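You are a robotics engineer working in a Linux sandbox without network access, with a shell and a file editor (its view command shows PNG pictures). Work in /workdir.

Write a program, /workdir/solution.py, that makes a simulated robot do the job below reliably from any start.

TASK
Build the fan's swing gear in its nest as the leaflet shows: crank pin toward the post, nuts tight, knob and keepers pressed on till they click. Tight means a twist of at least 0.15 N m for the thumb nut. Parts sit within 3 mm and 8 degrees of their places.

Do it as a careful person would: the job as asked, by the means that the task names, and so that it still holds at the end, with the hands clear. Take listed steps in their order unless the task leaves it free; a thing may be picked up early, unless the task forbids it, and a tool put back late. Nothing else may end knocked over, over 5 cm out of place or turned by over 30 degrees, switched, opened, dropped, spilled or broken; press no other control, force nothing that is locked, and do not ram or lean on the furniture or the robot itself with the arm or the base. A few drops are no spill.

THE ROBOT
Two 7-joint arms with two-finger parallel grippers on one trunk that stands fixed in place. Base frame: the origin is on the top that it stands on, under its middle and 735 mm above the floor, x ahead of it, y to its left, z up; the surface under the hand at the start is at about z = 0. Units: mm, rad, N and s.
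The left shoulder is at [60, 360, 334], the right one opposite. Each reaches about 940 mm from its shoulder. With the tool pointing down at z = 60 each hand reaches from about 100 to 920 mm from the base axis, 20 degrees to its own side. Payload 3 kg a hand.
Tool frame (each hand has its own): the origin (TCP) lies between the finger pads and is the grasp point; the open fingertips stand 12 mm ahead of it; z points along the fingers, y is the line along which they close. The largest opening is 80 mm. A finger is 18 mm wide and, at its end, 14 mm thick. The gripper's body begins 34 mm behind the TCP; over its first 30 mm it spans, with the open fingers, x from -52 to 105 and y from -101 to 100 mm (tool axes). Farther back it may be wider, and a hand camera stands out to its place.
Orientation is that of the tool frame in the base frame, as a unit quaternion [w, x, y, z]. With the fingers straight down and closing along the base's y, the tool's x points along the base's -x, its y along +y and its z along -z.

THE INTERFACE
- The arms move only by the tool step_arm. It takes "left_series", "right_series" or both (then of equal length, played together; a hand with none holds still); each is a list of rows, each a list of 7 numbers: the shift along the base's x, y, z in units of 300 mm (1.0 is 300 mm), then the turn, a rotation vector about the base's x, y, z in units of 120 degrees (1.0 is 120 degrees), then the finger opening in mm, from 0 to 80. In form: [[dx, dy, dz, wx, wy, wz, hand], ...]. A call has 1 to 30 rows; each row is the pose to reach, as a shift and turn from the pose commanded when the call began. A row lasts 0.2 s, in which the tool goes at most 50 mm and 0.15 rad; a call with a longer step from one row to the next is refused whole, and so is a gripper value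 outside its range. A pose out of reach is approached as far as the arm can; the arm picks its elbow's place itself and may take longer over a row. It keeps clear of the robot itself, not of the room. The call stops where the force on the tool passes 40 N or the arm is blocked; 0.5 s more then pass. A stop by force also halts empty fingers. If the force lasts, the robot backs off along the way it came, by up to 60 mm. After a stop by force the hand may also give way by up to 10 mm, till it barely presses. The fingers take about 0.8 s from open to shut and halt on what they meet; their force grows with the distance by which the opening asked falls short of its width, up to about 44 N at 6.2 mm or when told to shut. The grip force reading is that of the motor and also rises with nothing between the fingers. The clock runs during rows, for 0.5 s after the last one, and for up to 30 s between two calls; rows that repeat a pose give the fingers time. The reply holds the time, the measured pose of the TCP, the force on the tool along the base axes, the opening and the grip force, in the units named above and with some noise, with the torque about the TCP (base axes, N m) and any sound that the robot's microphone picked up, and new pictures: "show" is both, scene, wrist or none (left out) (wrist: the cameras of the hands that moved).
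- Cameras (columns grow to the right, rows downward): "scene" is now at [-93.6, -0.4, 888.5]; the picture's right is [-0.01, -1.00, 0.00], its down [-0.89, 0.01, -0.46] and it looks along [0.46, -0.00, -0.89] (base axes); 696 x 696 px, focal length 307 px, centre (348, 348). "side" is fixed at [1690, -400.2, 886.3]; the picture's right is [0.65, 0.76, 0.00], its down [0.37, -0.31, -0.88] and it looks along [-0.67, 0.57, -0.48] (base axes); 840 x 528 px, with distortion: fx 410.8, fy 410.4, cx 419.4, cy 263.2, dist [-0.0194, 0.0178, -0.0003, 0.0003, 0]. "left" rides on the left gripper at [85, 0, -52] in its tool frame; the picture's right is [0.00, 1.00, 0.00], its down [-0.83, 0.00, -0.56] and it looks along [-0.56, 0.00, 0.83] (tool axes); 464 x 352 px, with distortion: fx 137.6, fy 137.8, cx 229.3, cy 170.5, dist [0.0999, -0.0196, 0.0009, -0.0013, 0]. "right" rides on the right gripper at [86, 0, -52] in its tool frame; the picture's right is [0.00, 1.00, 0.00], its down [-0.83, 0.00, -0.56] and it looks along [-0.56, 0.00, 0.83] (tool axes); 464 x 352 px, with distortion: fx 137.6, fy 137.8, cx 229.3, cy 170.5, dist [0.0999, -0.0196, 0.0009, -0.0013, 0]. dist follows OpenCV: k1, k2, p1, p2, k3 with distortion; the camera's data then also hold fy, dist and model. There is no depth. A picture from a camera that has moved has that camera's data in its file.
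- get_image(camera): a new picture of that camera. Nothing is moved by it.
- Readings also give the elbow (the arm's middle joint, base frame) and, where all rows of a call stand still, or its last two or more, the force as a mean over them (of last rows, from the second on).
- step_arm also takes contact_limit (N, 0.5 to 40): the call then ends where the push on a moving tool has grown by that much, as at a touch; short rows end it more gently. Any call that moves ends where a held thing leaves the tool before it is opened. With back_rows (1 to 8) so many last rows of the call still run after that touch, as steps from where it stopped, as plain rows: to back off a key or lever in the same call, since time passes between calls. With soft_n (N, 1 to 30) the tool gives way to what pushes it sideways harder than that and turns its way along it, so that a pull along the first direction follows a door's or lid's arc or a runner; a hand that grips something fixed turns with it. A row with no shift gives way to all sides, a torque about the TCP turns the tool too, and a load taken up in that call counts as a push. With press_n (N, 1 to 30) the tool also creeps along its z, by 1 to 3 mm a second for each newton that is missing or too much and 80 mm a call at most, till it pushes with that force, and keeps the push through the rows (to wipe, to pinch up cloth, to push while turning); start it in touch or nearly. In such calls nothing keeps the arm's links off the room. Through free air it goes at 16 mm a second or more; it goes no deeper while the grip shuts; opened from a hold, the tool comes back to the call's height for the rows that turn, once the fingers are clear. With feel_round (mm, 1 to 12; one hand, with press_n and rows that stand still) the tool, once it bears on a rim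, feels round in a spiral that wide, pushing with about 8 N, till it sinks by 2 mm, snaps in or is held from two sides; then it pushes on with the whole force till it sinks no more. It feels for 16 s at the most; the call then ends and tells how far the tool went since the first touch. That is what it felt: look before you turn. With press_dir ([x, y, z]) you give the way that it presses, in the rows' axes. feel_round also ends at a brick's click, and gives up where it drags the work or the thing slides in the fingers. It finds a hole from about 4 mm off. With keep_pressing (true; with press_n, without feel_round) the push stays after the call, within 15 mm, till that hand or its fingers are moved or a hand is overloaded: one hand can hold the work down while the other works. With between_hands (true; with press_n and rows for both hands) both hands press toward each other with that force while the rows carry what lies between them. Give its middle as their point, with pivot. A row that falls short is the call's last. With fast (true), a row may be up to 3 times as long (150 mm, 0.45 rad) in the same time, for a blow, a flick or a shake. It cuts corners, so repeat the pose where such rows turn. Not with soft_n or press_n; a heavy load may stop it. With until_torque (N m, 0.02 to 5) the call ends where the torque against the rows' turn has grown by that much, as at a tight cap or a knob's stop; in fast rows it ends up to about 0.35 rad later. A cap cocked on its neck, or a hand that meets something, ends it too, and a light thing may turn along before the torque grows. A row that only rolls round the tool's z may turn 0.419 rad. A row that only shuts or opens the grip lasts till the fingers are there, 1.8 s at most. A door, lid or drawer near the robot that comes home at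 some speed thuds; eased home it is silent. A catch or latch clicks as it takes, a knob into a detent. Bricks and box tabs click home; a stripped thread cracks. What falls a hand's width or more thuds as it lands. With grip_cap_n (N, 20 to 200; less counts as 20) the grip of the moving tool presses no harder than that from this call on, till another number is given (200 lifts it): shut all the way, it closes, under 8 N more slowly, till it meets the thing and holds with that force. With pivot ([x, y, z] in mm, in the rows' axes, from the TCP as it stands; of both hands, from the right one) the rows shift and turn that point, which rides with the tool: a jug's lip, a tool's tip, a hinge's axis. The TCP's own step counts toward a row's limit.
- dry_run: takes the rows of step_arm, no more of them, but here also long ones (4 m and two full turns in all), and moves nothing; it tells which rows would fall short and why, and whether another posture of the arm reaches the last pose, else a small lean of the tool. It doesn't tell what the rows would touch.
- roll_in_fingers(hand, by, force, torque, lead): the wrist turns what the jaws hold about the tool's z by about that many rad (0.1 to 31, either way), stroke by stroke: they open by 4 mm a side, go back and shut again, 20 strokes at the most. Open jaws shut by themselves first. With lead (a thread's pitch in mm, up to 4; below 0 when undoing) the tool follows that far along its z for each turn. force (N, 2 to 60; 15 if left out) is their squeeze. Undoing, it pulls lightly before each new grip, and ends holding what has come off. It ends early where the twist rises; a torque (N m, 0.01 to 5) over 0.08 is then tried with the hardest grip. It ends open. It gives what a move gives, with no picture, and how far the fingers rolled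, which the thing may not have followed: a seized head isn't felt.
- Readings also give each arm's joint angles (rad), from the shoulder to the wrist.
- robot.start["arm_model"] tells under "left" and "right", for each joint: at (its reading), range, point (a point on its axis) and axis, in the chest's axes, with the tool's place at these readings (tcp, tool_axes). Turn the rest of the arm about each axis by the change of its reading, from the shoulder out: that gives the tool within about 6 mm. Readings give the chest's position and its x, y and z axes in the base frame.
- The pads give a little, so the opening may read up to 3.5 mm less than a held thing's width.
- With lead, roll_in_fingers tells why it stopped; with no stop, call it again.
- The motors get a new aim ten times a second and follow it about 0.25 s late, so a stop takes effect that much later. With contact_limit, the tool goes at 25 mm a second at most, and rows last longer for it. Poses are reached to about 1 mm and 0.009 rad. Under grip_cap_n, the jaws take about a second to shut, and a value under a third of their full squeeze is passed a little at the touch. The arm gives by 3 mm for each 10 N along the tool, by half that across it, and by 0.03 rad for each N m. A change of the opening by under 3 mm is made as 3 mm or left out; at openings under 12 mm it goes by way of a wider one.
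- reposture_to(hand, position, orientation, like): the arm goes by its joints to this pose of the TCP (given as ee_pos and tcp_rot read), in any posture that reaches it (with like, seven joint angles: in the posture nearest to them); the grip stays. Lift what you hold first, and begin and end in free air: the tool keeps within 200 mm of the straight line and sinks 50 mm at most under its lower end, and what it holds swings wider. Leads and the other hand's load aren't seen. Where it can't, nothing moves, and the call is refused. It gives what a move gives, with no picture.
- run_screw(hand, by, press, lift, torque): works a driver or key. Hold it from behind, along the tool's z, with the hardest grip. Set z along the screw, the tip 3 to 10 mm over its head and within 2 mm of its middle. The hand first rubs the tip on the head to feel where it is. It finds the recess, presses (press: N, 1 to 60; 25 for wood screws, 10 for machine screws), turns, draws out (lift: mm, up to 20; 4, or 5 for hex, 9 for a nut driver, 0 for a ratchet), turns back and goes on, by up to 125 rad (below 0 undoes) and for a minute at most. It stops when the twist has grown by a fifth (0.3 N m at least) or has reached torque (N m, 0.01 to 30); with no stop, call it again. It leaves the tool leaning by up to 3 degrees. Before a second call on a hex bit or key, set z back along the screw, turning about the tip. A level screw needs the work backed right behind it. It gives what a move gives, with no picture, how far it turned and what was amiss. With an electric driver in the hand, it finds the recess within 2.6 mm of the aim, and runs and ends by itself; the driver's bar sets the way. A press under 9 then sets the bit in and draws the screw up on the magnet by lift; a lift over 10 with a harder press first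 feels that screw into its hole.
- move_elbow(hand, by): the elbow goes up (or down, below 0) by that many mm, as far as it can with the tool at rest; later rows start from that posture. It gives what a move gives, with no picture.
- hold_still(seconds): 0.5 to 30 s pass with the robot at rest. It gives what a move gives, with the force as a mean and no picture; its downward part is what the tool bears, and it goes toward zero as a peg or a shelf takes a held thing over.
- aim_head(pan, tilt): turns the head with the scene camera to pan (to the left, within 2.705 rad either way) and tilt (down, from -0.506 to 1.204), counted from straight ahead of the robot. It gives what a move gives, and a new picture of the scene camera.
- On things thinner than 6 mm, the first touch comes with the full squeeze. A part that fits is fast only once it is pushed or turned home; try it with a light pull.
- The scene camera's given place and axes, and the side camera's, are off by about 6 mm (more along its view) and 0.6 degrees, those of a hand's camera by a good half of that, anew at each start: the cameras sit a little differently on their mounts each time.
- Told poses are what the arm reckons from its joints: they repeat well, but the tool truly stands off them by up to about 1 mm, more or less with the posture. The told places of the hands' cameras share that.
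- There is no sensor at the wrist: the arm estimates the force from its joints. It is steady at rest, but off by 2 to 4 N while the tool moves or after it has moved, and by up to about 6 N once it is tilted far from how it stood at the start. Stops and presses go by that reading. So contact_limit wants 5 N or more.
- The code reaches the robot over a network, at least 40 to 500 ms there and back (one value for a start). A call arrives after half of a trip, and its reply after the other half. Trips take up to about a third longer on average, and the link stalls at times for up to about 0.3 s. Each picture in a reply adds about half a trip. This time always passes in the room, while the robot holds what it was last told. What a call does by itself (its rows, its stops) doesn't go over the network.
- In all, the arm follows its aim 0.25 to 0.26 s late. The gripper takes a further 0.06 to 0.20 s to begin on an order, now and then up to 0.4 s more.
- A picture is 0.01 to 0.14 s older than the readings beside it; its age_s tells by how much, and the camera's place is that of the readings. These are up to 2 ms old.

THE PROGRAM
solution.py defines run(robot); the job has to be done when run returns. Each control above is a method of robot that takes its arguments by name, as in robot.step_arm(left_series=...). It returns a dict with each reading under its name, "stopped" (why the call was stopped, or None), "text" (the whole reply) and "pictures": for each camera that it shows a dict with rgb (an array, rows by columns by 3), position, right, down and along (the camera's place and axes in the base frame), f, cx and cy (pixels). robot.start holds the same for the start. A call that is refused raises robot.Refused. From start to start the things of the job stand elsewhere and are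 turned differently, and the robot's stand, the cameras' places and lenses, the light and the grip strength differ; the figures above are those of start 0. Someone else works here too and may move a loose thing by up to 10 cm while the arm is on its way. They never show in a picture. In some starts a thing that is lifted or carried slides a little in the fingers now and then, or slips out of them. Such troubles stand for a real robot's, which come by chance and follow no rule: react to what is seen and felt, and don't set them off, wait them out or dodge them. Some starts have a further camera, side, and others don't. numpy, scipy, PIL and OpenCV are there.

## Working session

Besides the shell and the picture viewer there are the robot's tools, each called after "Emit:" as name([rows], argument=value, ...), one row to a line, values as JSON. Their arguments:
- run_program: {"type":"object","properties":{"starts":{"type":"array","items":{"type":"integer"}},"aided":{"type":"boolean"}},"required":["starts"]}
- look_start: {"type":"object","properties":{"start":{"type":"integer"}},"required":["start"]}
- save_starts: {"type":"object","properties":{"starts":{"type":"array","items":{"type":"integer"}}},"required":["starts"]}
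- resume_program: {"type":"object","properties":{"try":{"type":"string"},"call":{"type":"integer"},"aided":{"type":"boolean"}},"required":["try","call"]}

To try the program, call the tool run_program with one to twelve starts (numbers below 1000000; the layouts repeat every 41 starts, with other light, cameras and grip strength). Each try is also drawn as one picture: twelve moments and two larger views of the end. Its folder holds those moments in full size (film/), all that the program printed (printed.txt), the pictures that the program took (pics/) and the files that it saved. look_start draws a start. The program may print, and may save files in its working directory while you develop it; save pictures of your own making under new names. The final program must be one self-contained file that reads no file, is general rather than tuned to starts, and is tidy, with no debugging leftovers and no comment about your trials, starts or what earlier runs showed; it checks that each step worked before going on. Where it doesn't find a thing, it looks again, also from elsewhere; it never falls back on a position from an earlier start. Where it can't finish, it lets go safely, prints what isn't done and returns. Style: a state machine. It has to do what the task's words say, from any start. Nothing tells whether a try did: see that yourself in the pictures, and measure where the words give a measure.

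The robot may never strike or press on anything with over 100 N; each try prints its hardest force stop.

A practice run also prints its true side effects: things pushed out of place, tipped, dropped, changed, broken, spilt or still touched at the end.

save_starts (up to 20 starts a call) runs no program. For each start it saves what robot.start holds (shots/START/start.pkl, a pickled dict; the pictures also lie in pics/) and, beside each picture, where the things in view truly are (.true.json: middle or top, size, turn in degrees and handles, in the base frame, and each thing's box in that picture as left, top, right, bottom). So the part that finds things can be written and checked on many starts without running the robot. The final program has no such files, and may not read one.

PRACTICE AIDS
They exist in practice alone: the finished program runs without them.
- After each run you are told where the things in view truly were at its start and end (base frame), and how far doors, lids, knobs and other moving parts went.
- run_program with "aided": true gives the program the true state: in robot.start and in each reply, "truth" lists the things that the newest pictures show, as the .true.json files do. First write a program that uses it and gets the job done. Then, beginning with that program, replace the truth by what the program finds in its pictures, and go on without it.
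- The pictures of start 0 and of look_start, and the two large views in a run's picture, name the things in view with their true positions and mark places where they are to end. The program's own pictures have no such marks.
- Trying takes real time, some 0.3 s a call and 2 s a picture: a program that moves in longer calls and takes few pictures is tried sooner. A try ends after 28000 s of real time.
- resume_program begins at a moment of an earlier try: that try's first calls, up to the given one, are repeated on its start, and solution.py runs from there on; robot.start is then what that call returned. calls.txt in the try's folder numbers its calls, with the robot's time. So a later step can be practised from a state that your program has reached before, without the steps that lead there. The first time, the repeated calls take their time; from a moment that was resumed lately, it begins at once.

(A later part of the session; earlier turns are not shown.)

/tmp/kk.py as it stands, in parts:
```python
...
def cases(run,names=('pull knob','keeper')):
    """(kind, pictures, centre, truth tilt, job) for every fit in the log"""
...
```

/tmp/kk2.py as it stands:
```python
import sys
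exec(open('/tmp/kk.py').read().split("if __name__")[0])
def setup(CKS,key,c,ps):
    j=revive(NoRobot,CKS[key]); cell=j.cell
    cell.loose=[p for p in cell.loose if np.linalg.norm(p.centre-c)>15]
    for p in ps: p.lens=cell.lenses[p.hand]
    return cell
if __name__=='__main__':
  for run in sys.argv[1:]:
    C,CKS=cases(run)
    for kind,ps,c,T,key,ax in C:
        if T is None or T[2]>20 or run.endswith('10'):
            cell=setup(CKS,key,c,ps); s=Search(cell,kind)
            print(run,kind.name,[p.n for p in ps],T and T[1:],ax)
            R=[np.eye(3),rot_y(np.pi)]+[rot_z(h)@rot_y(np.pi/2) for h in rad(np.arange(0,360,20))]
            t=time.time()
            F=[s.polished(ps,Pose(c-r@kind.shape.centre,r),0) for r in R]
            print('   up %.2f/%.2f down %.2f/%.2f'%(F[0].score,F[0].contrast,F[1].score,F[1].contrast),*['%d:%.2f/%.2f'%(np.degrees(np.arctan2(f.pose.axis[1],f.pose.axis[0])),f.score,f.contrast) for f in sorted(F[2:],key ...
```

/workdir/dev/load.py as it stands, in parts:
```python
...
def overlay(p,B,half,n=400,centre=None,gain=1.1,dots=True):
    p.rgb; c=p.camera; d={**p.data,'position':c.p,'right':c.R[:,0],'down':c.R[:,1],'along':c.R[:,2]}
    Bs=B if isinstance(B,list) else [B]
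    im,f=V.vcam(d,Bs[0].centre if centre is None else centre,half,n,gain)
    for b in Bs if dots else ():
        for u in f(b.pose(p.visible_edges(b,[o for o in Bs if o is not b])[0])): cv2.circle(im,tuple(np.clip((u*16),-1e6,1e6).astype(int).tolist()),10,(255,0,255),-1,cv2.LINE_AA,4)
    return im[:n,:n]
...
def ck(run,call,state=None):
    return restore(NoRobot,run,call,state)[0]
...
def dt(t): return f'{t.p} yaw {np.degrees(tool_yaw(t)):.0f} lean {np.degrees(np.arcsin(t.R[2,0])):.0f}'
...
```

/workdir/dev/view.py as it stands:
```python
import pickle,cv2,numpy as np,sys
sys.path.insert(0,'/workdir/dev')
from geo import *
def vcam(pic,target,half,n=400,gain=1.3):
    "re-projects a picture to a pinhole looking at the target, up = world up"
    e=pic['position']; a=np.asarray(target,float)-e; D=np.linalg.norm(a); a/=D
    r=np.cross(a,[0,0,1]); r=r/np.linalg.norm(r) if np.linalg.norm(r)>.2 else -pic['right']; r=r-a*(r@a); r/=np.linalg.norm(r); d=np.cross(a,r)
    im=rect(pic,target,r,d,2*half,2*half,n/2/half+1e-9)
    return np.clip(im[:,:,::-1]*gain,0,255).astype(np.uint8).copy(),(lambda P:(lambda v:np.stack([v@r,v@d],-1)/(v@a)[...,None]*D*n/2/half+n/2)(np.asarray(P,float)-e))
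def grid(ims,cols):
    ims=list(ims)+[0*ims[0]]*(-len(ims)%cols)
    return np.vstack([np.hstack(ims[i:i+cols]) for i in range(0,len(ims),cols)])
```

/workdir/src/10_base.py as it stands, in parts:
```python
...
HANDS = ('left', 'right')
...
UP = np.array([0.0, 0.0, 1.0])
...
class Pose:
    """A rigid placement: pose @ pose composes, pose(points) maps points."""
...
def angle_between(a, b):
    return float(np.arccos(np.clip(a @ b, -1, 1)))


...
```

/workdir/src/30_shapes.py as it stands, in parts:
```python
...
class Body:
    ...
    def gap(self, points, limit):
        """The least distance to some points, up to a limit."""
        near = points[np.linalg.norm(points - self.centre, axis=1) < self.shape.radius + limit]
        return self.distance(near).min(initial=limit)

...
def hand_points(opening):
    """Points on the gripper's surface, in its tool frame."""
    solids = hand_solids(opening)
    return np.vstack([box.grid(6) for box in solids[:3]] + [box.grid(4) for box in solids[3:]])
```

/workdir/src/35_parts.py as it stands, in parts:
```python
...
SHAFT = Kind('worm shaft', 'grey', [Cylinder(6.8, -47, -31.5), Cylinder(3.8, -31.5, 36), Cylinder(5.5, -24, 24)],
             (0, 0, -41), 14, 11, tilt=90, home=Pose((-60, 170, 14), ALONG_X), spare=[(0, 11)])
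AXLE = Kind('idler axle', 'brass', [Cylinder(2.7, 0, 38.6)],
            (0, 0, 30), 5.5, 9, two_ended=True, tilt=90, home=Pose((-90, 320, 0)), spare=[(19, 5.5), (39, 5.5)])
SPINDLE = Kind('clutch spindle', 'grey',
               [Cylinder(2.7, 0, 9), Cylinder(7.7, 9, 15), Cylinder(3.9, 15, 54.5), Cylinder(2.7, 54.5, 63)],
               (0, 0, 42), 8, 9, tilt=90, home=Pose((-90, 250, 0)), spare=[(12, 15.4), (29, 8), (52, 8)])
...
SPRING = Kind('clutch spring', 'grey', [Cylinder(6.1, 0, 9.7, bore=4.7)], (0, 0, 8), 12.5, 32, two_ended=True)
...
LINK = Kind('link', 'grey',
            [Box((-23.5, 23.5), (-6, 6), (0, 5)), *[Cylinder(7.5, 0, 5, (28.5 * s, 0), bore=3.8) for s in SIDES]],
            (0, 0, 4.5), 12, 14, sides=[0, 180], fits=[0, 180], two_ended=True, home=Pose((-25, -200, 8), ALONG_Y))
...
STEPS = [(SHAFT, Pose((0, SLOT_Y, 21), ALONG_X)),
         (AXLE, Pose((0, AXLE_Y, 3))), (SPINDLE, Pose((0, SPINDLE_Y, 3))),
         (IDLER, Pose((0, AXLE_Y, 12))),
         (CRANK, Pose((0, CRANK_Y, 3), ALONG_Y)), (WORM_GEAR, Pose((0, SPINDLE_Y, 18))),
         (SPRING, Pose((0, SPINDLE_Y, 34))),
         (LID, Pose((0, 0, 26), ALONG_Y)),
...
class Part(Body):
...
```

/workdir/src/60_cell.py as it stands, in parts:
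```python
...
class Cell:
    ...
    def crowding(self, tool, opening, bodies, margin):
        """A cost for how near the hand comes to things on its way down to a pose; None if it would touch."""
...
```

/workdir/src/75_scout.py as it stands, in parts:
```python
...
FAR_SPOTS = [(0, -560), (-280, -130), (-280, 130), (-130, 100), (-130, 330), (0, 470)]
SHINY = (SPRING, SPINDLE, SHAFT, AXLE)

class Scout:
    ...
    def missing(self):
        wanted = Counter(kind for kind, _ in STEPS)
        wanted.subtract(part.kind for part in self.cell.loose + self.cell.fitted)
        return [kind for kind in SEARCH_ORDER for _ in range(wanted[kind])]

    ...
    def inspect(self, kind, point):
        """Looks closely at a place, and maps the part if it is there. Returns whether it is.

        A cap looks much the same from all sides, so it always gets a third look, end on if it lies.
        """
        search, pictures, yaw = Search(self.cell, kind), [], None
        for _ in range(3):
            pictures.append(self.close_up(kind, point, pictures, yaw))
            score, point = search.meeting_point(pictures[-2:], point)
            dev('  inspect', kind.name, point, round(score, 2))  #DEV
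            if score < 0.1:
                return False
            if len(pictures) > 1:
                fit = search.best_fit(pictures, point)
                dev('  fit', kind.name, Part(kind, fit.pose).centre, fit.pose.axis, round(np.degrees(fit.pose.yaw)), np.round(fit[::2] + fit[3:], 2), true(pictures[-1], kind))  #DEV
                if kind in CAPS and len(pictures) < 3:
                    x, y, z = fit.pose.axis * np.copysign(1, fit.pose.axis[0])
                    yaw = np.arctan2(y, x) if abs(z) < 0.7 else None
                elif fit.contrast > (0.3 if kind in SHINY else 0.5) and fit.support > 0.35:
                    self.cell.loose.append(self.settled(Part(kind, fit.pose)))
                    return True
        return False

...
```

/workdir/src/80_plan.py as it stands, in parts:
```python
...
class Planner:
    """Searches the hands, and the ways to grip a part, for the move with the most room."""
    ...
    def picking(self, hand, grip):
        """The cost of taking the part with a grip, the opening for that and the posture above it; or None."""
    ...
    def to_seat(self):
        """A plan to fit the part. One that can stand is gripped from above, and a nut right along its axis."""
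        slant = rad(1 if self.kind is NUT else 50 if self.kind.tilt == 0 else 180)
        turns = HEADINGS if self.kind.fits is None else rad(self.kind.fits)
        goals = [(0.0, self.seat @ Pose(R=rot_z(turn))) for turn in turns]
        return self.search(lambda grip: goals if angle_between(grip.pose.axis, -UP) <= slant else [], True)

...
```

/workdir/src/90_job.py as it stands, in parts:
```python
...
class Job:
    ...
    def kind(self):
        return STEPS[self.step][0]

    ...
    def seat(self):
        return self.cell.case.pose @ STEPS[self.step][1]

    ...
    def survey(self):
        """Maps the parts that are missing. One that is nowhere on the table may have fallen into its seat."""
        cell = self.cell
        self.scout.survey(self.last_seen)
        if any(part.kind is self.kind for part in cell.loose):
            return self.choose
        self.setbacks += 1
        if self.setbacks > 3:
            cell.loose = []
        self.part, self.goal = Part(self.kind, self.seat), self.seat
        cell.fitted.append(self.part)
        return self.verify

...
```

```bash
cd /workdir; grep -E "fit link|DROP link|RESULT link" runs/02[2-8]_start*/dev.txt | sed -E 's/\(\(\[/[/g; s/\]\)/]/g; s/ +/ /g; s/runs.//; s/dev.txt: +//' | cut -c1-170 | head -40; grep -E "fit (crank|idler axle)" runs/02[4-8]_start*/dev.txt | sed -E 's/\(\(\[/[/g; s/\]\)/]/g; s/ +/ /g; s/runs.//; s/dev.txt: +//' | grep -E "\[0\.[0-7][0-9]? 0|\[1.52"
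```

```text
027_start5/fit link [491.79 154.16 39.84] [ 0.78 -0.07 0.62] 64 [0.27 0.09 0.27] [[ 335., -150., 23.], -90.0, 0)]
027_start5/fit link [484.13 148.81 47.65] [0. 0. 1.] 81 [0.19 0.07 0.13] [[ 335., -150., 23.], -90.0, 0)]
027_start5/fit link [ 173.69 -223.82 29.39] [-0.28 -0.71 0.64] -140 [0.41 0.35 0.33] [[ 335., -150., 23.], -90.0, 0)]
027_start5/fit link [ 154.33 -257.99 6.29] [0. 0. 1.] 65 [0.4 0.25 0.15] [[ 335., -150., 23.], -90.0, 0)]
027_start5/fit link [ 335.26 -149.83 23.37] [0. 0. 1.] -90 [1.53 0.68 0.74] [[ 335., -150., 23.], -90.0, 0)]
027_start5/fit link [ 335.09 -149.97 23.41] [0. 0. 1.] -90 [1.53 0.68 0.73] [[ 335., -150., 23.], -90.0, 0)]
028_start10/fit link [ 334.71 -199.85 22.56] [0. 0. 1.] -90 [1.58 0.67 0.77] [[ 335., -200., 23.], -90.0, 0)]
028_start10/fit link [ 334.84 -199.89 22.72] [0. 0. 1.] -90 [1.55 0.68 0.7 ] [[ 335., -200., 23.], -90.0, 0)]
028_start10/fit link [ 334.71 -199.78 22.51] [0. 0. 1.] -90 [1.6 0.68 0.77] [[ 335., -200., 23.], -90.0, 0)]
028_start10/fit link [ 334.85 -200.1 22.48] [ 0. -0. 1.] 90 [1.52 0.68 0.7 ] [[ 335., -200., 23.], -90.0, 0)]
028_start10/fit link [ 334.65 -200.08 22.56] [ 0. -0. 1.] 90 [1.49 0.68 0.68] [[ 335., -200., 23.], -90.0, 0)]
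028_start10/fit link [ 334.89 -199.96 22.69] [0. 0. 1.] -90 [1.53 0.67 0.72] [[ 335., -200., 23.], -90.0, 0)]
028_start10/RESULT link FAILED 0
028_start11/fit link [ 238.47 -289.5 43.64] [-0.68 -0.74 0. ] 137 [0.53 0.2 0.32] [[ 334., -252., 23.], -91.0, 0)]
028_start11/fit link [ 235.23 -298.77 28.09] [0. 0. 1.] -137 [0.29 0.23 0.14] [[ 334., -252., 23.], -91.0, 0)]
028_start11/fit link [ 460.78 -321.02 43.71] [-0.65 -0.76 0. ] -41 [0.32 0.04 0.31] [[ 334., -252., 23.], -91.0, 0)]
028_start11/fit link [ 458.68 -353.39 22.59] [0. 0. 1.] 61 [0.13 0.04 0.12] [[ 334., -252., 23.], -91.0, 0)]
028_start11/fit link [392.73 101.24 39.72] [0.73 0.69 0. ] -47 [0.59 0.23 0.34] [[ 334., -252., 23.], -91.0, 0)]
028_start11/fit link [429.34 88.65 35.06] [0. 0. 1.] -138 [0.26 0.18 0.2 ] [[ 334., -252., 23.], -91.0, 0)]
028_start11/fit link [266.64 198.9 52.33] [-0.3 0.95 0. ] -163 [0.54 0.25 0.51] [[ 334., -252., 23.], -91.0, 0)]
028_start11/fit link [258.5 192.68 25.68] [0. 0. 1.] -157 [0.16 0.11 0.17] [[ 334., -252., 23.], -91.0, 0)]
028_start11/fit link [282.29 208.63 31.85] [0. 0. 1.] -139 [0.18 0.13 0.16] [[ 334., -252., 23.], -91.0, 0)]
028_start11/fit link [262.09 192.05 28.15] [0. 0. 1.] 39 [0.18 0.1 0.2 ] [[ 334., -252., 23.], -91.0, 0)]
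028_start11/fit link [462.31 379.54 3.06] [0. 0. 1.] -1 [0.29 0.15 0.2 ] [[ 334., -252., 23.], -91.0, 0)]
028_start11/fit link [256.48 11.32 42.21] [-0.48 -0. 0.88] -82 [0.18 0.04 0.46] [[ 334., -252., 23.], -91.0, 0)]
028_start11/fit link [284.24 49.33 13.77] [0. 0. 1.] -1 [-0.03 0.03 0.07] [[ 334., -252., 23.], -91.0, 0)]
028_start11/RESULT link FAILED 0
028_start15/fit link [ 333.49 -295.14 23.28] [0. 0. 1.] 91 [1.7 0.77 0.81] []
028_start15/RESULT link ok 1
028_start8/fit link [ 244.22 -333.12 47.35] [ 0.62 -0.79 0. ] 38 [0.71 0.33 0.38] [[ 335., -150., 23.], -90.0, 0)]
028_start8/fit link [ 251.2 -338.42 30.63] [-0.29 -0.51 0.81] 45 [0.17 0.26 0.27] [[ 335., -150., 23.], -90.0, 0)]
028_start8/fit link [ 335.42 -149.98 23.13] [0. 0. 1.] -90 [1.66 0.71 0.77] [[ 335., -150., 23.], -90.0, 0)]
028_start8/fit link [ 244.41 -333.54 43.21] [ 0.65 -0.76 0. ] -140 [0.47 0.26 0.34] [[ 335., -150., 23.], -90.0, 0)]
028_start8/fit link [ 258.23 -326.54 37.85] [-0.16 -0.78 0.61] -146 [0.14 0.25 0.26] [[ 335., -150., 23.], -90.0, 0)]
028_start8/fit link [298.64 218.54 25.11] [ 0.02 -1. 0. ] -179 [1.12 0.47 0.74] [[ 335., -150., 23.], -90.0, 0)]
028_start8/fit link [299.54 218.7 26.99] [ 0.02 -1. 0. ] 1 [0.98 0.45 0.64] [[ 335., -150., 23.], -90.0, 0)]
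028_start8/fit link [285.85 309.54 18.33] [0. 0. 1.] -141 [0.28 0.1 0.24] [[ 335., -150., 23.], -90.0, 0)]
028_start8/fit link [296.18 317.68 22.96] [0. 0. 1.] 35 [0.24 0.1 0.19] [[ 335., -150., 23.], -90.0, 0)]
028_start8/fit link [286.33 218.13 25.07] [0. 0. 1.] 0 [0.41 0.21 0.24] [[ 335., -150., 23.], -90.0, 0)]
028_start8/fit link [287.36 218.63 26.52] [0. 0. 1.] -1 [0.51 0.26 0.25] [[ 335., -150., 23.], -90.0, 0)]
026_start12/fit crank gear [486.77 262.45 43.33] [0. 0. 1.] -172 [1.52 0.8 0.78] [[487., 262., 44.], -173.0, 0)]
026_start13/fit crank gear [414.94 276.24 43.31] [0. 0. 1.] -61 [1.52 0.78 0.75] [[415., 276., 44.], -59.0, 0)]
026_start13/fit idler axle [273.76 243.45 23.66] [-0.23 0.61 0.76] -72 [1.52 0.32 0.67] [[277., 232., 15.], 2.0, 90)]
027_start2/fit idler axle [301.43 132.24 15.01] [0.76 0.65 0. ] -49 [3.17 0.79 0.78] [[302., 132., 15.], -49.0, 90)]
027_start2/fit idler axle [302.48 130.74 14.68] [0.76 0.65 0. ] -49 [3.19 0.8 0.77] [[303., 131., 15.], -49.0, 90)]
027_start3/fit idler axle [307.05 238.28 14.67] [0.79 0.61 0. ] 128 [3.37 0.77 0.73] [[306., 239., 15.], 127.0, 90)]
027_start7/fit idler axle [340.46 201.98 15.38] [0.76 0.64 0. ] 130 [3.02 0.73 0.74] [[340., 202., 15.], -50.0, 90)]
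027_start7/fit idler axle [340.5 201.89 15.52] [0.76 0.65 0. ] 130 [3.07 0.72 0.78] [[340., 202., 15.], -50.0, 90)]
027_start7/fit idler axle [340.44 202.14 15.7 ] [0.77 0.64 0. ] 130 [3.05 0.77 0.76] [[340., 202., 15.], -50.0, 90)]
028_start11/fit crank gear [ 252.3 -282.57 49.88] [-0.74 -0.6 -0.3 ] -12 [0.05 0.2 0.16] [[407., 91., 37.], 43.0, 41)]
028_start11/fit crank gear [ 238.57 -292.81 33.23] [-0.87 -0.39 -0.29] 17 [0.06 0.24 0.12] [[407., 91., 37.], 43.0, 41)]
028_start11/fit crank gear [406.54 87.73 35.11] [-0.5 -0.81 -0.3 ] -25 [0.33 0.37 0.35] [[407., 91., 37.], 43.0, 41)]
028_start11/fit crank gear [406.96 87.54 35.32] [-0.47 -0.83 -0.3 ] -9 [0.18 0.3 0.31] [[407., 91., 37.], 43.0, 41)]
028_start8/fit crank gear [289.39 -58.26 28.53] [-0.89 -0.24 -0.39] -31 [0.01 0.18 0.16] [[392., 235., 37.], 171.0, 40)]
028_start8/fit crank gear [ 329.81 -158.41 37.37] [-0.65 0.01 0.76] -19 [0.08 0.16 0.23] [[392., 235., 37.], 171.0, 40)]
```

```bash
cd /workdir; grep -n -A24 "step 10 link: choose" runs/028_start10/dev.txt | sed -E 's/\(\(\[/[/g; s/\]\)/]/g; s/ +/ /g' | cut -c1-200 | head -40; echo; grep -n -A14 "step 10 link: choose" runs/028_start15/dev.txt | sed -E 's/\(\(\[/[/g; s/\]\)/]/g; s/ +/ /g' | cut -c1-200 | head -30
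```

```text
220:[363] t=722 cpu=179 pic=77 step 10 link: choose
221- TROUBLE 10 no grip on the link
222-[363] t=722 cpu=189 pic=77 step 10 link: recover
223-[364] t=739 cpu=189 pic=77 step 10 link: survey
224- sighting link [ 336.18 -215.84 16.86] 0.54
225- inspect link [ 336.18 -215.84 16.86] 0.49
226- inspect link [ 333.97 -218.04 23.86] 0.39
227- fit link [ 334.71 -199.85 22.56] [0. 0. 1.] -90 [1.58 0.67 0.77] [[ 335., -200., 23.], -90.0, 0)]
228:[374] t=757 cpu=194 pic=80 step 10 link: choose
229- TROUBLE 10 no grip on the link
230-[374] t=757 cpu=203 pic=80 step 10 link: recover
231-[376] t=771 cpu=203 pic=80 step 10 link: survey
232- sighting link [ 335.98 -182.63 16.86] 0.53
233- inspect link [ 335.98 -182.63 16.86] 0.49
234- inspect link [ 333.77 -182.63 23.86] 0.44
235- fit link [ 334.84 -199.89 22.72] [0. 0. 1.] -90 [1.55 0.68 0.7 ] [[ 335., -200., 23.], -90.0, 0)]
236:[387] t=791 cpu=209 pic=83 step 10 link: choose
237- TROUBLE 10 no grip on the link
238-[387] t=791 cpu=220 pic=83 step 10 link: recover
239-[389] t=807 cpu=220 pic=83 step 10 link: survey
240- sighting link [ 336.87 -216.54 16.86] 0.53
241- inspect link [ 336.87 -216.54 16.86] 0.49
242- inspect link [ 334.67 -218.74 23.86] 0.4
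243- fit link [ 334.71 -199.78 22.51] [0. 0. 1.] -90 [1.6 0.68 0.77] [[ 335., -200., 23.], -90.0, 0)]
244:[400] t=826 cpu=228 pic=86 step 10 link: choose
245- TROUBLE 10 no grip on the link
246-[400] t=826 cpu=240 pic=86 step 10 link: recover
247-[402] t=845 cpu=240 pic=86 step 10 link: survey
248- sighting link [ 336.98 -181.03 16.86] 0.54
249- inspect link [ 336.98 -181.03 16.86] 0.49
250- inspect link [ 334.77 -181.03 23.86] 0.44
251- fit link [ 334.85 -200.1 22.48] [ 0. -0. 1.] 90 [1.52 0.68 0.7 ] [[ 335., -200., 23.], -90.0, 0)]
252:[413] t=865 cpu=246 pic=89 step 10 link: choose
253- TROUBLE 10 no grip on the link
254-[413] t=865 cpu=255 pic=89 step 10 link: recover
255-[415] t=879 cpu=255 pic=89 step 10 link: survey
256- sighting link [ 336.88 -179.33 16.86] 0.54
257- inspect link [ 336.88 -181.53 16.86] 0.49
258- inspect link [ 334.68 -181.53 23.86] 0.45
259- fit link [ 334.65 -200.08 22.56] [ 0. -0. 1.] 90 [1.49 0.68 0.68] [[ 335., -200., 23.], -90.0, 0)]

348:[600] t=1520 cpu=385 pic=133 step 10 link: choose
349- plan 1.92 True left [ 334.97 -300.24 35.17] yaw -90 lean 0 -> [ 360. -159.74 79.47] yaw -90 lean 0
350-[600] t=1520 cpu=387 pic=133 step 10 link: approach
351- near [-1.66 4.77 0.29] [0. 0. 0.67] 0.78 [ 333.3 -295.48 22.46] [[ 333., -295., 23.], -89.0, 0)]
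352- TROUBLE 10 the link is not where it was
353-[605] t=1535 cpu=387 pic=134 step 10 link: recover
354-[607] t=1538 cpu=387 pic=134 step 10 link: survey
355- sighting link [ 336.12 -316.6 16.67] 0.54
356- inspect link [ 336.12 -314.4 16.67] 0.48
357- inspect link [ 333.91 -312.19 23.67] 0.46
358- fit link [ 333.49 -295.14 23.28] [0. 0. 1.] 91 [1.7 0.77 0.81] []
359:[618] t=1555 cpu=395 pic=137 step 10 link: choose
360- plan 2.53 True left [ 333.49 -295.15 36.28] yaw 91 lean 0 -> [ 360. -159.74 79.47] yaw -90 lean 0
361-[618] t=1555 cpu=398 pic=137 step 10 link: approach
362- RESULT link ok 1
363-[618] t=1555 cpu=398 pic=137 step 10 link: finish
364-The swing gear is built.
```

```bash
cd /workdir; cat > /tmp/k3.py <<'E'
exec(open('/workdir/dev/load.py').read())
j=ck('028_start10',363,'choose'); c=j.cell
for p in c.loose: print(p.kind.name,p.centre,p.pose.axis)
part=[p for p in c.loose if p.kind is LINK][0]
pl=Planner(c,part,c.case.pose@STEPS[10][1],[])
print(pl.to_seat())
for g in pl.grips:
    t=part.pose@g.pose
    if angle_between(t.axis,-UP)<0.1:
        pts=t(hand_points(g.wide)); sw=np.vstack([pts+UP*u for u in (0,5,10,16,23,31,40,50)])
        print(dt(t),[ (h,bool(pl.picking(h,g))) for h in HANDS],c.crowding(t,g.wide,pl.others+[part],2.5),[(getattr(getattr(b,'kind',0),'name','fix'),round(b.gap(sw if isinstance(b,Part) else pts,10),1)) for b in pl.others+[part] if b.gap(sw,10)<5])
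E
python3 /tmp/k3.py
```

```text
worm shaft [294.34 170.04  25.86] [ 1. -0.  0.]
idler axle [269.85 320.04  31.16] [0. 0. 1.]
clutch spindle [269.84 250.04  43.36] [0. 0. 1.]
link [ 334.81 -199.97   22.36] [0. 0. 1.]
thumb nut [ 252.74 -401.15   18.36] [0. 0. 1.]
keeper [ 373.72 -374.57   17.66] [0. 0. 1.]
crank gear [418.06 145.79  38.02] [ 0.61 -0.19  0.77]
idler gear [489.02 179.86  23.01] [0. 0. 1.]
worm gear [389.52 208.36  19.66] [0. 0. 1.]
clutch spring [ 322.37 -123.19   16.71] [0. 0. 1.]
thumb nut [ 260.25 -163.34   21.23] [-0.01 -0.24 -0.97]
pull knob [ 185.01 -400.22    8.66] [0. 0. 1.]
keeper [ 411.42 -213.46   18.35] [-0.5   0.86  0.  ]
lid [ 401.76 -205.2    22.86] [0. 0. 1.]
None
[ 334.81 -199.97   30.36] yaw -90 lean 0 [('left', False), ('right', False)] None [('lid', np.float64(-1.1))]
[ 334.81 -199.97   30.36] yaw 90 lean 0 [('left', False), ('right', False)] None [('lid', np.float64(-1.1))]
[ 334.81 -199.97   27.36] yaw -90 lean 0 [('left', False), ('right', False)] None [('lid', np.float64(-1.3))]
[ 334.81 -199.97   27.36] yaw 90 lean 0 [('left', False), ('right', False)] None [('lid', np.float64(-1.3))]
[ 334.81 -199.97   32.86] yaw -90 lean 0 [('left', False), ('right', False)] None [('lid', np.float64(-0.8))]
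[ 334.81 -199.97   32.86] yaw 90 lean 0 [('left', False), ('right', False)] None [('lid', np.float64(-0.8))]
[ 334.81 -199.97   35.36] yaw -90 lean 0 [('left', False), ('right', False)] None [('lid', np.float64(-1.1))]
[ 334.81 -199.97   35.36] yaw 90 lean 0 [('left', False), ('right', False)] None [('lid', np.float64(-1.1))]
[ 334.81 -199.98   26.36] yaw -90 lean 0 [('left', False), ('right', False)] None [('lid', np.float64(-1.5))]
[ 334.81 -199.98   26.36] yaw 90 lean 0 [('left', False), ('right', False)] None [('lid', np.float64(-1.5))]
[ 334.81 -199.98   23.36] yaw -90 lean 0 [('left', False), ('right', False)] None [('lid', np.float64(-1.3))]
[ 334.81 -199.98   23.36] yaw 90 lean 0 [('left', False), ('right', False)] None [('lid', np.float64(-1.3))]
[ 334.81 -199.98   28.86] yaw -90 lean 0 [('left', False), ('right', False)] None [('lid', np.float64(-1.2))]
[ 334.81 -199.98   28.86] yaw 90 lean 0 [('left', False), ('right', False)] None [('lid', np.float64(-1.2))]
[ 334.81 -199.98   31.36] yaw -90 lean 0 [('left', False), ('right', False)] None [('lid', np.float64(-0.9))]
[ 334.81 -199.98   31.36] yaw 90 lean 0 [('left', False), ('right', False)] None [('lid', np.float64(-0.9))]
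```

```bash
cd /workdir; grep -n -E "fit link" runs/02[2-8]_start*/dev.txt | sed -E 's/\(\(\[/[/g; s/\]\)/]/g; s/ +/ /g; s/runs.//; s/dev.txt://' | grep -E "\[(0\.[89]|1\.[0-4])[0-9]? " | cut -c1-170; grep -n -E "DROP link" runs/*/dev.txt | head
```

```text
028_start10/259: fit link [ 334.65 -200.08 22.56] [ 0. -0. 1.] 90 [1.49 0.68 0.68] [[ 335., -200., 23.], -90.0, 0)]
028_start8/232: fit link [298.64 218.54 25.11] [ 0.02 -1. 0. ] -179 [1.12 0.47 0.74] [[ 335., -150., 23.], -90.0, 0)]
028_start8/234: fit link [299.54 218.7 26.99] [ 0.02 -1. 0. ] 1 [0.98 0.45 0.64] [[ 335., -150., 23.], -90.0, 0)]
028_start8/321: fit link [ 335.26 -149.65 22.96] [0. 0. 1.] -90 [1.01 0.2 0.82] [[ 335., -150., 23.], -90.0, 0)]
028_start8/323: fit link [ 335.21 -149.69 22.95] [0. 0. 1.] -90 [0.88 0.18 0.71] [[ 335., -150., 23.], -90.0, 0)]
028_start8/379: fit link [ 336.08 -150.68 22.81] [0. 0. 1.] 90 [0.88 0.21 0.67] [[ 335., -150., 23.], -90.0, 0)]
028_start8/381: fit link [ 336.07 -150.61 22.65] [0. 0. 1.] -90 [0.81 0.2 0.69] [[ 335., -150., 23.], -90.0, 0)]
028_start8/892: fit link [289.05 222.08 28.69] [0. 0. 1.] 180 [0.88 0.54 0.35] [[ 335., -150., 23.], -90.0, 0)]
```

```bash
cd /workdir; cat > /tmp/k4.py <<'E'
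import sys
exec(open('/tmp/kk2.py').read().split("if __name__=='__main__':\n  for")[0])
rows=[]
for run in ['028_start8']:
    C,CKS=cases(run,('link',))
    for kind,ps,c,T,key,ax in C:
        if T is not None:
            print([p.n for p in ps],c,key)
            rows.append(np.hstack([overlay(p,Part(kind,Pose()),60,200,centre=c,dots=False) for p in ps]))
while len(rows)%3: rows.append(0*rows[0])
cv2.imwrite('/tmp/o.png',np.vstack([np.hstack(rows[i:i+3]) for i in range(0,len(rows),3)]))
E
python3 /tmp/k4.py; sed -n 296,324p runs/028_start8/dev.txt | grep -E "fit|^\[" | sed -E 's/\(\(\[/[/g; s/\]\)/]/g; s/ +/ /g' | cut -c1-150
```

```text
[810] t=1694 cpu=400 pic=222 step 6 clutch spring: choose
[810] t=1694 cpu=400 pic=222 step 6 clutch spring: approach
[816] t=1708 cpu=401 pic=223 step 6 clutch spring: grip
[819] t=1710 cpu=401 pic=224 step 6 clutch spring: carry
[824] t=1718 cpu=401 pic=224 step 6 clutch spring: recover
[826] t=1720 cpu=401 pic=224 step 6 clutch spring: survey
 fit link [ 335.26 -149.65 22.96] [0. 0. 1.] -90 [1.01 0.2 0.82] [[ 335., -150., 23.], -90.0, 0)]
 fit link [ 335.21 -149.69 22.95] [0. 0. 1.] -90 [0.88 0.18 0.71] [[ 335., -150., 23.], -90.0, 0)]Traceback (most recent call last):
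  File "/tmp/k4.py", line 11, in <module>
    cv2.imwrite('/tmp/o.png',np.vstack([np.hstack(rows[i:i+3]) for i in range(0,len(rows),3)]))
                             ~~~~~~~~~^^^^^^^^^^^^^^^^^^^^^^^^^^^^^^^^^^^^^^^^^^^^^^^^^^^^^^^^
    return _nx.concatenate(arrs, 0, dtype=dtype, casting=casting)
           ~~~~~~~~~~~~~~~^^^^^^^^^^^^^^^^^^^^^^^^^^^^^^^^^^^^^^^
ValueError: need at least one array to concatenate
```

View /tmp/o.png

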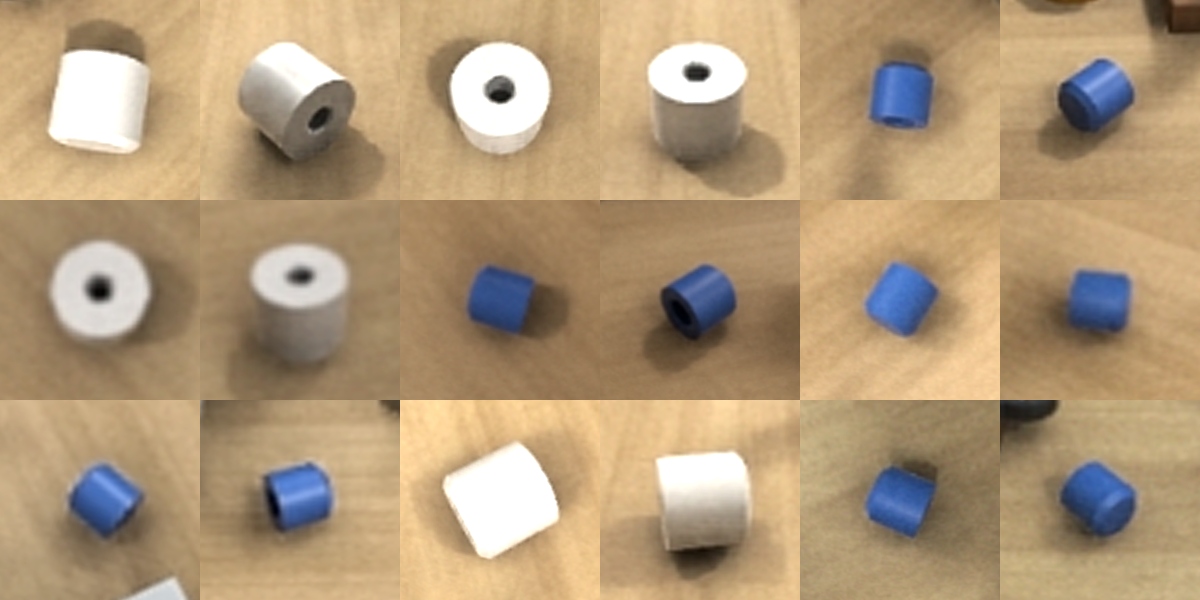

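```bash
cd /workdir; cat > /tmp/k4.py <<'E'
exec(open('/workdir/dev/load.py').read())
j=ck('028_start8',826,'survey')
for p in j.cell.loose: print(p.kind.name,p.centre,p.pose.axis)
E
python3 /tmp/k4.py
```

```text
lid [ 430.19 -175.06   22.32] [0. 0. 1.]
crank gear [392.84 229.76  37.49] [-0.63 -0.1   0.77]
worm shaft [ 334.61 -156.32   22.08] [-0.01 -1.    0.  ]
clutch spindle [300.59 219.02  28.4 ] [ 1.    0.01 -0.  ]
idler gear [426.27 139.65  22.47] [0. 0. 1.]
thumb nut [ 221.26 -175.67   17.82] [0. 0. 1.]
thumb nut [ 209.18 -354.78   17.82] [0. 0. 1.]
idler axle [270.61 369.79  30.62] [ 0. -0.  1.]
keeper [ 422.   -338.75   17.12] [0. 0. 1.]
keeper [ 416.31 -303.79   17.12] [0. 0. 1.]
pull knob [ 251.23 -336.38   20.12] [0. 0. 1.]
```

```bash
cd /workdir; python3 - <<'E'
s=open('src/90_job.py').read()
s=s.replace("""        if self.setbacks > 3:
            cell.loose = []
""","""        if self.setbacks > 3:
            cell.loose = [part for part in cell.loose if part.kind.home is not None]
""")
s=s.replace('''"""Maps the parts that are missing. One that is nowhere on the table may have fallen into its seat."""''','''"""Maps the parts that are missing.

        One that is nowhere on the table may have fallen into its seat, or else lie where the map shows another.
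        """''')
open('src/90_job.py','w').write(s)
s=open('src/75_scout.py').read()
s=s.replace("elif fit.contrast > (0.3 if kind in SHINY else 0.5) and fit.support > 0.35:","elif fit.contrast > LEAST_CONTRAST.get(kind, 0.5) and fit.support > 0.35 and fit.score > 0.75:")
s=s.replace("SHINY = (SPRING, SPINDLE, SHAFT, AXLE)","# Thin, shiny parts show less of their colour.\nLEAST_CONTRAST = {SPRING: 0.27, SPINDLE: 0.35, AXLE: 0.35, SHAFT: 0.4}")
open('src/75_scout.py','w').write(s)
E
./mk.sh < dev/run_full.py
```

```text
(no output)
```

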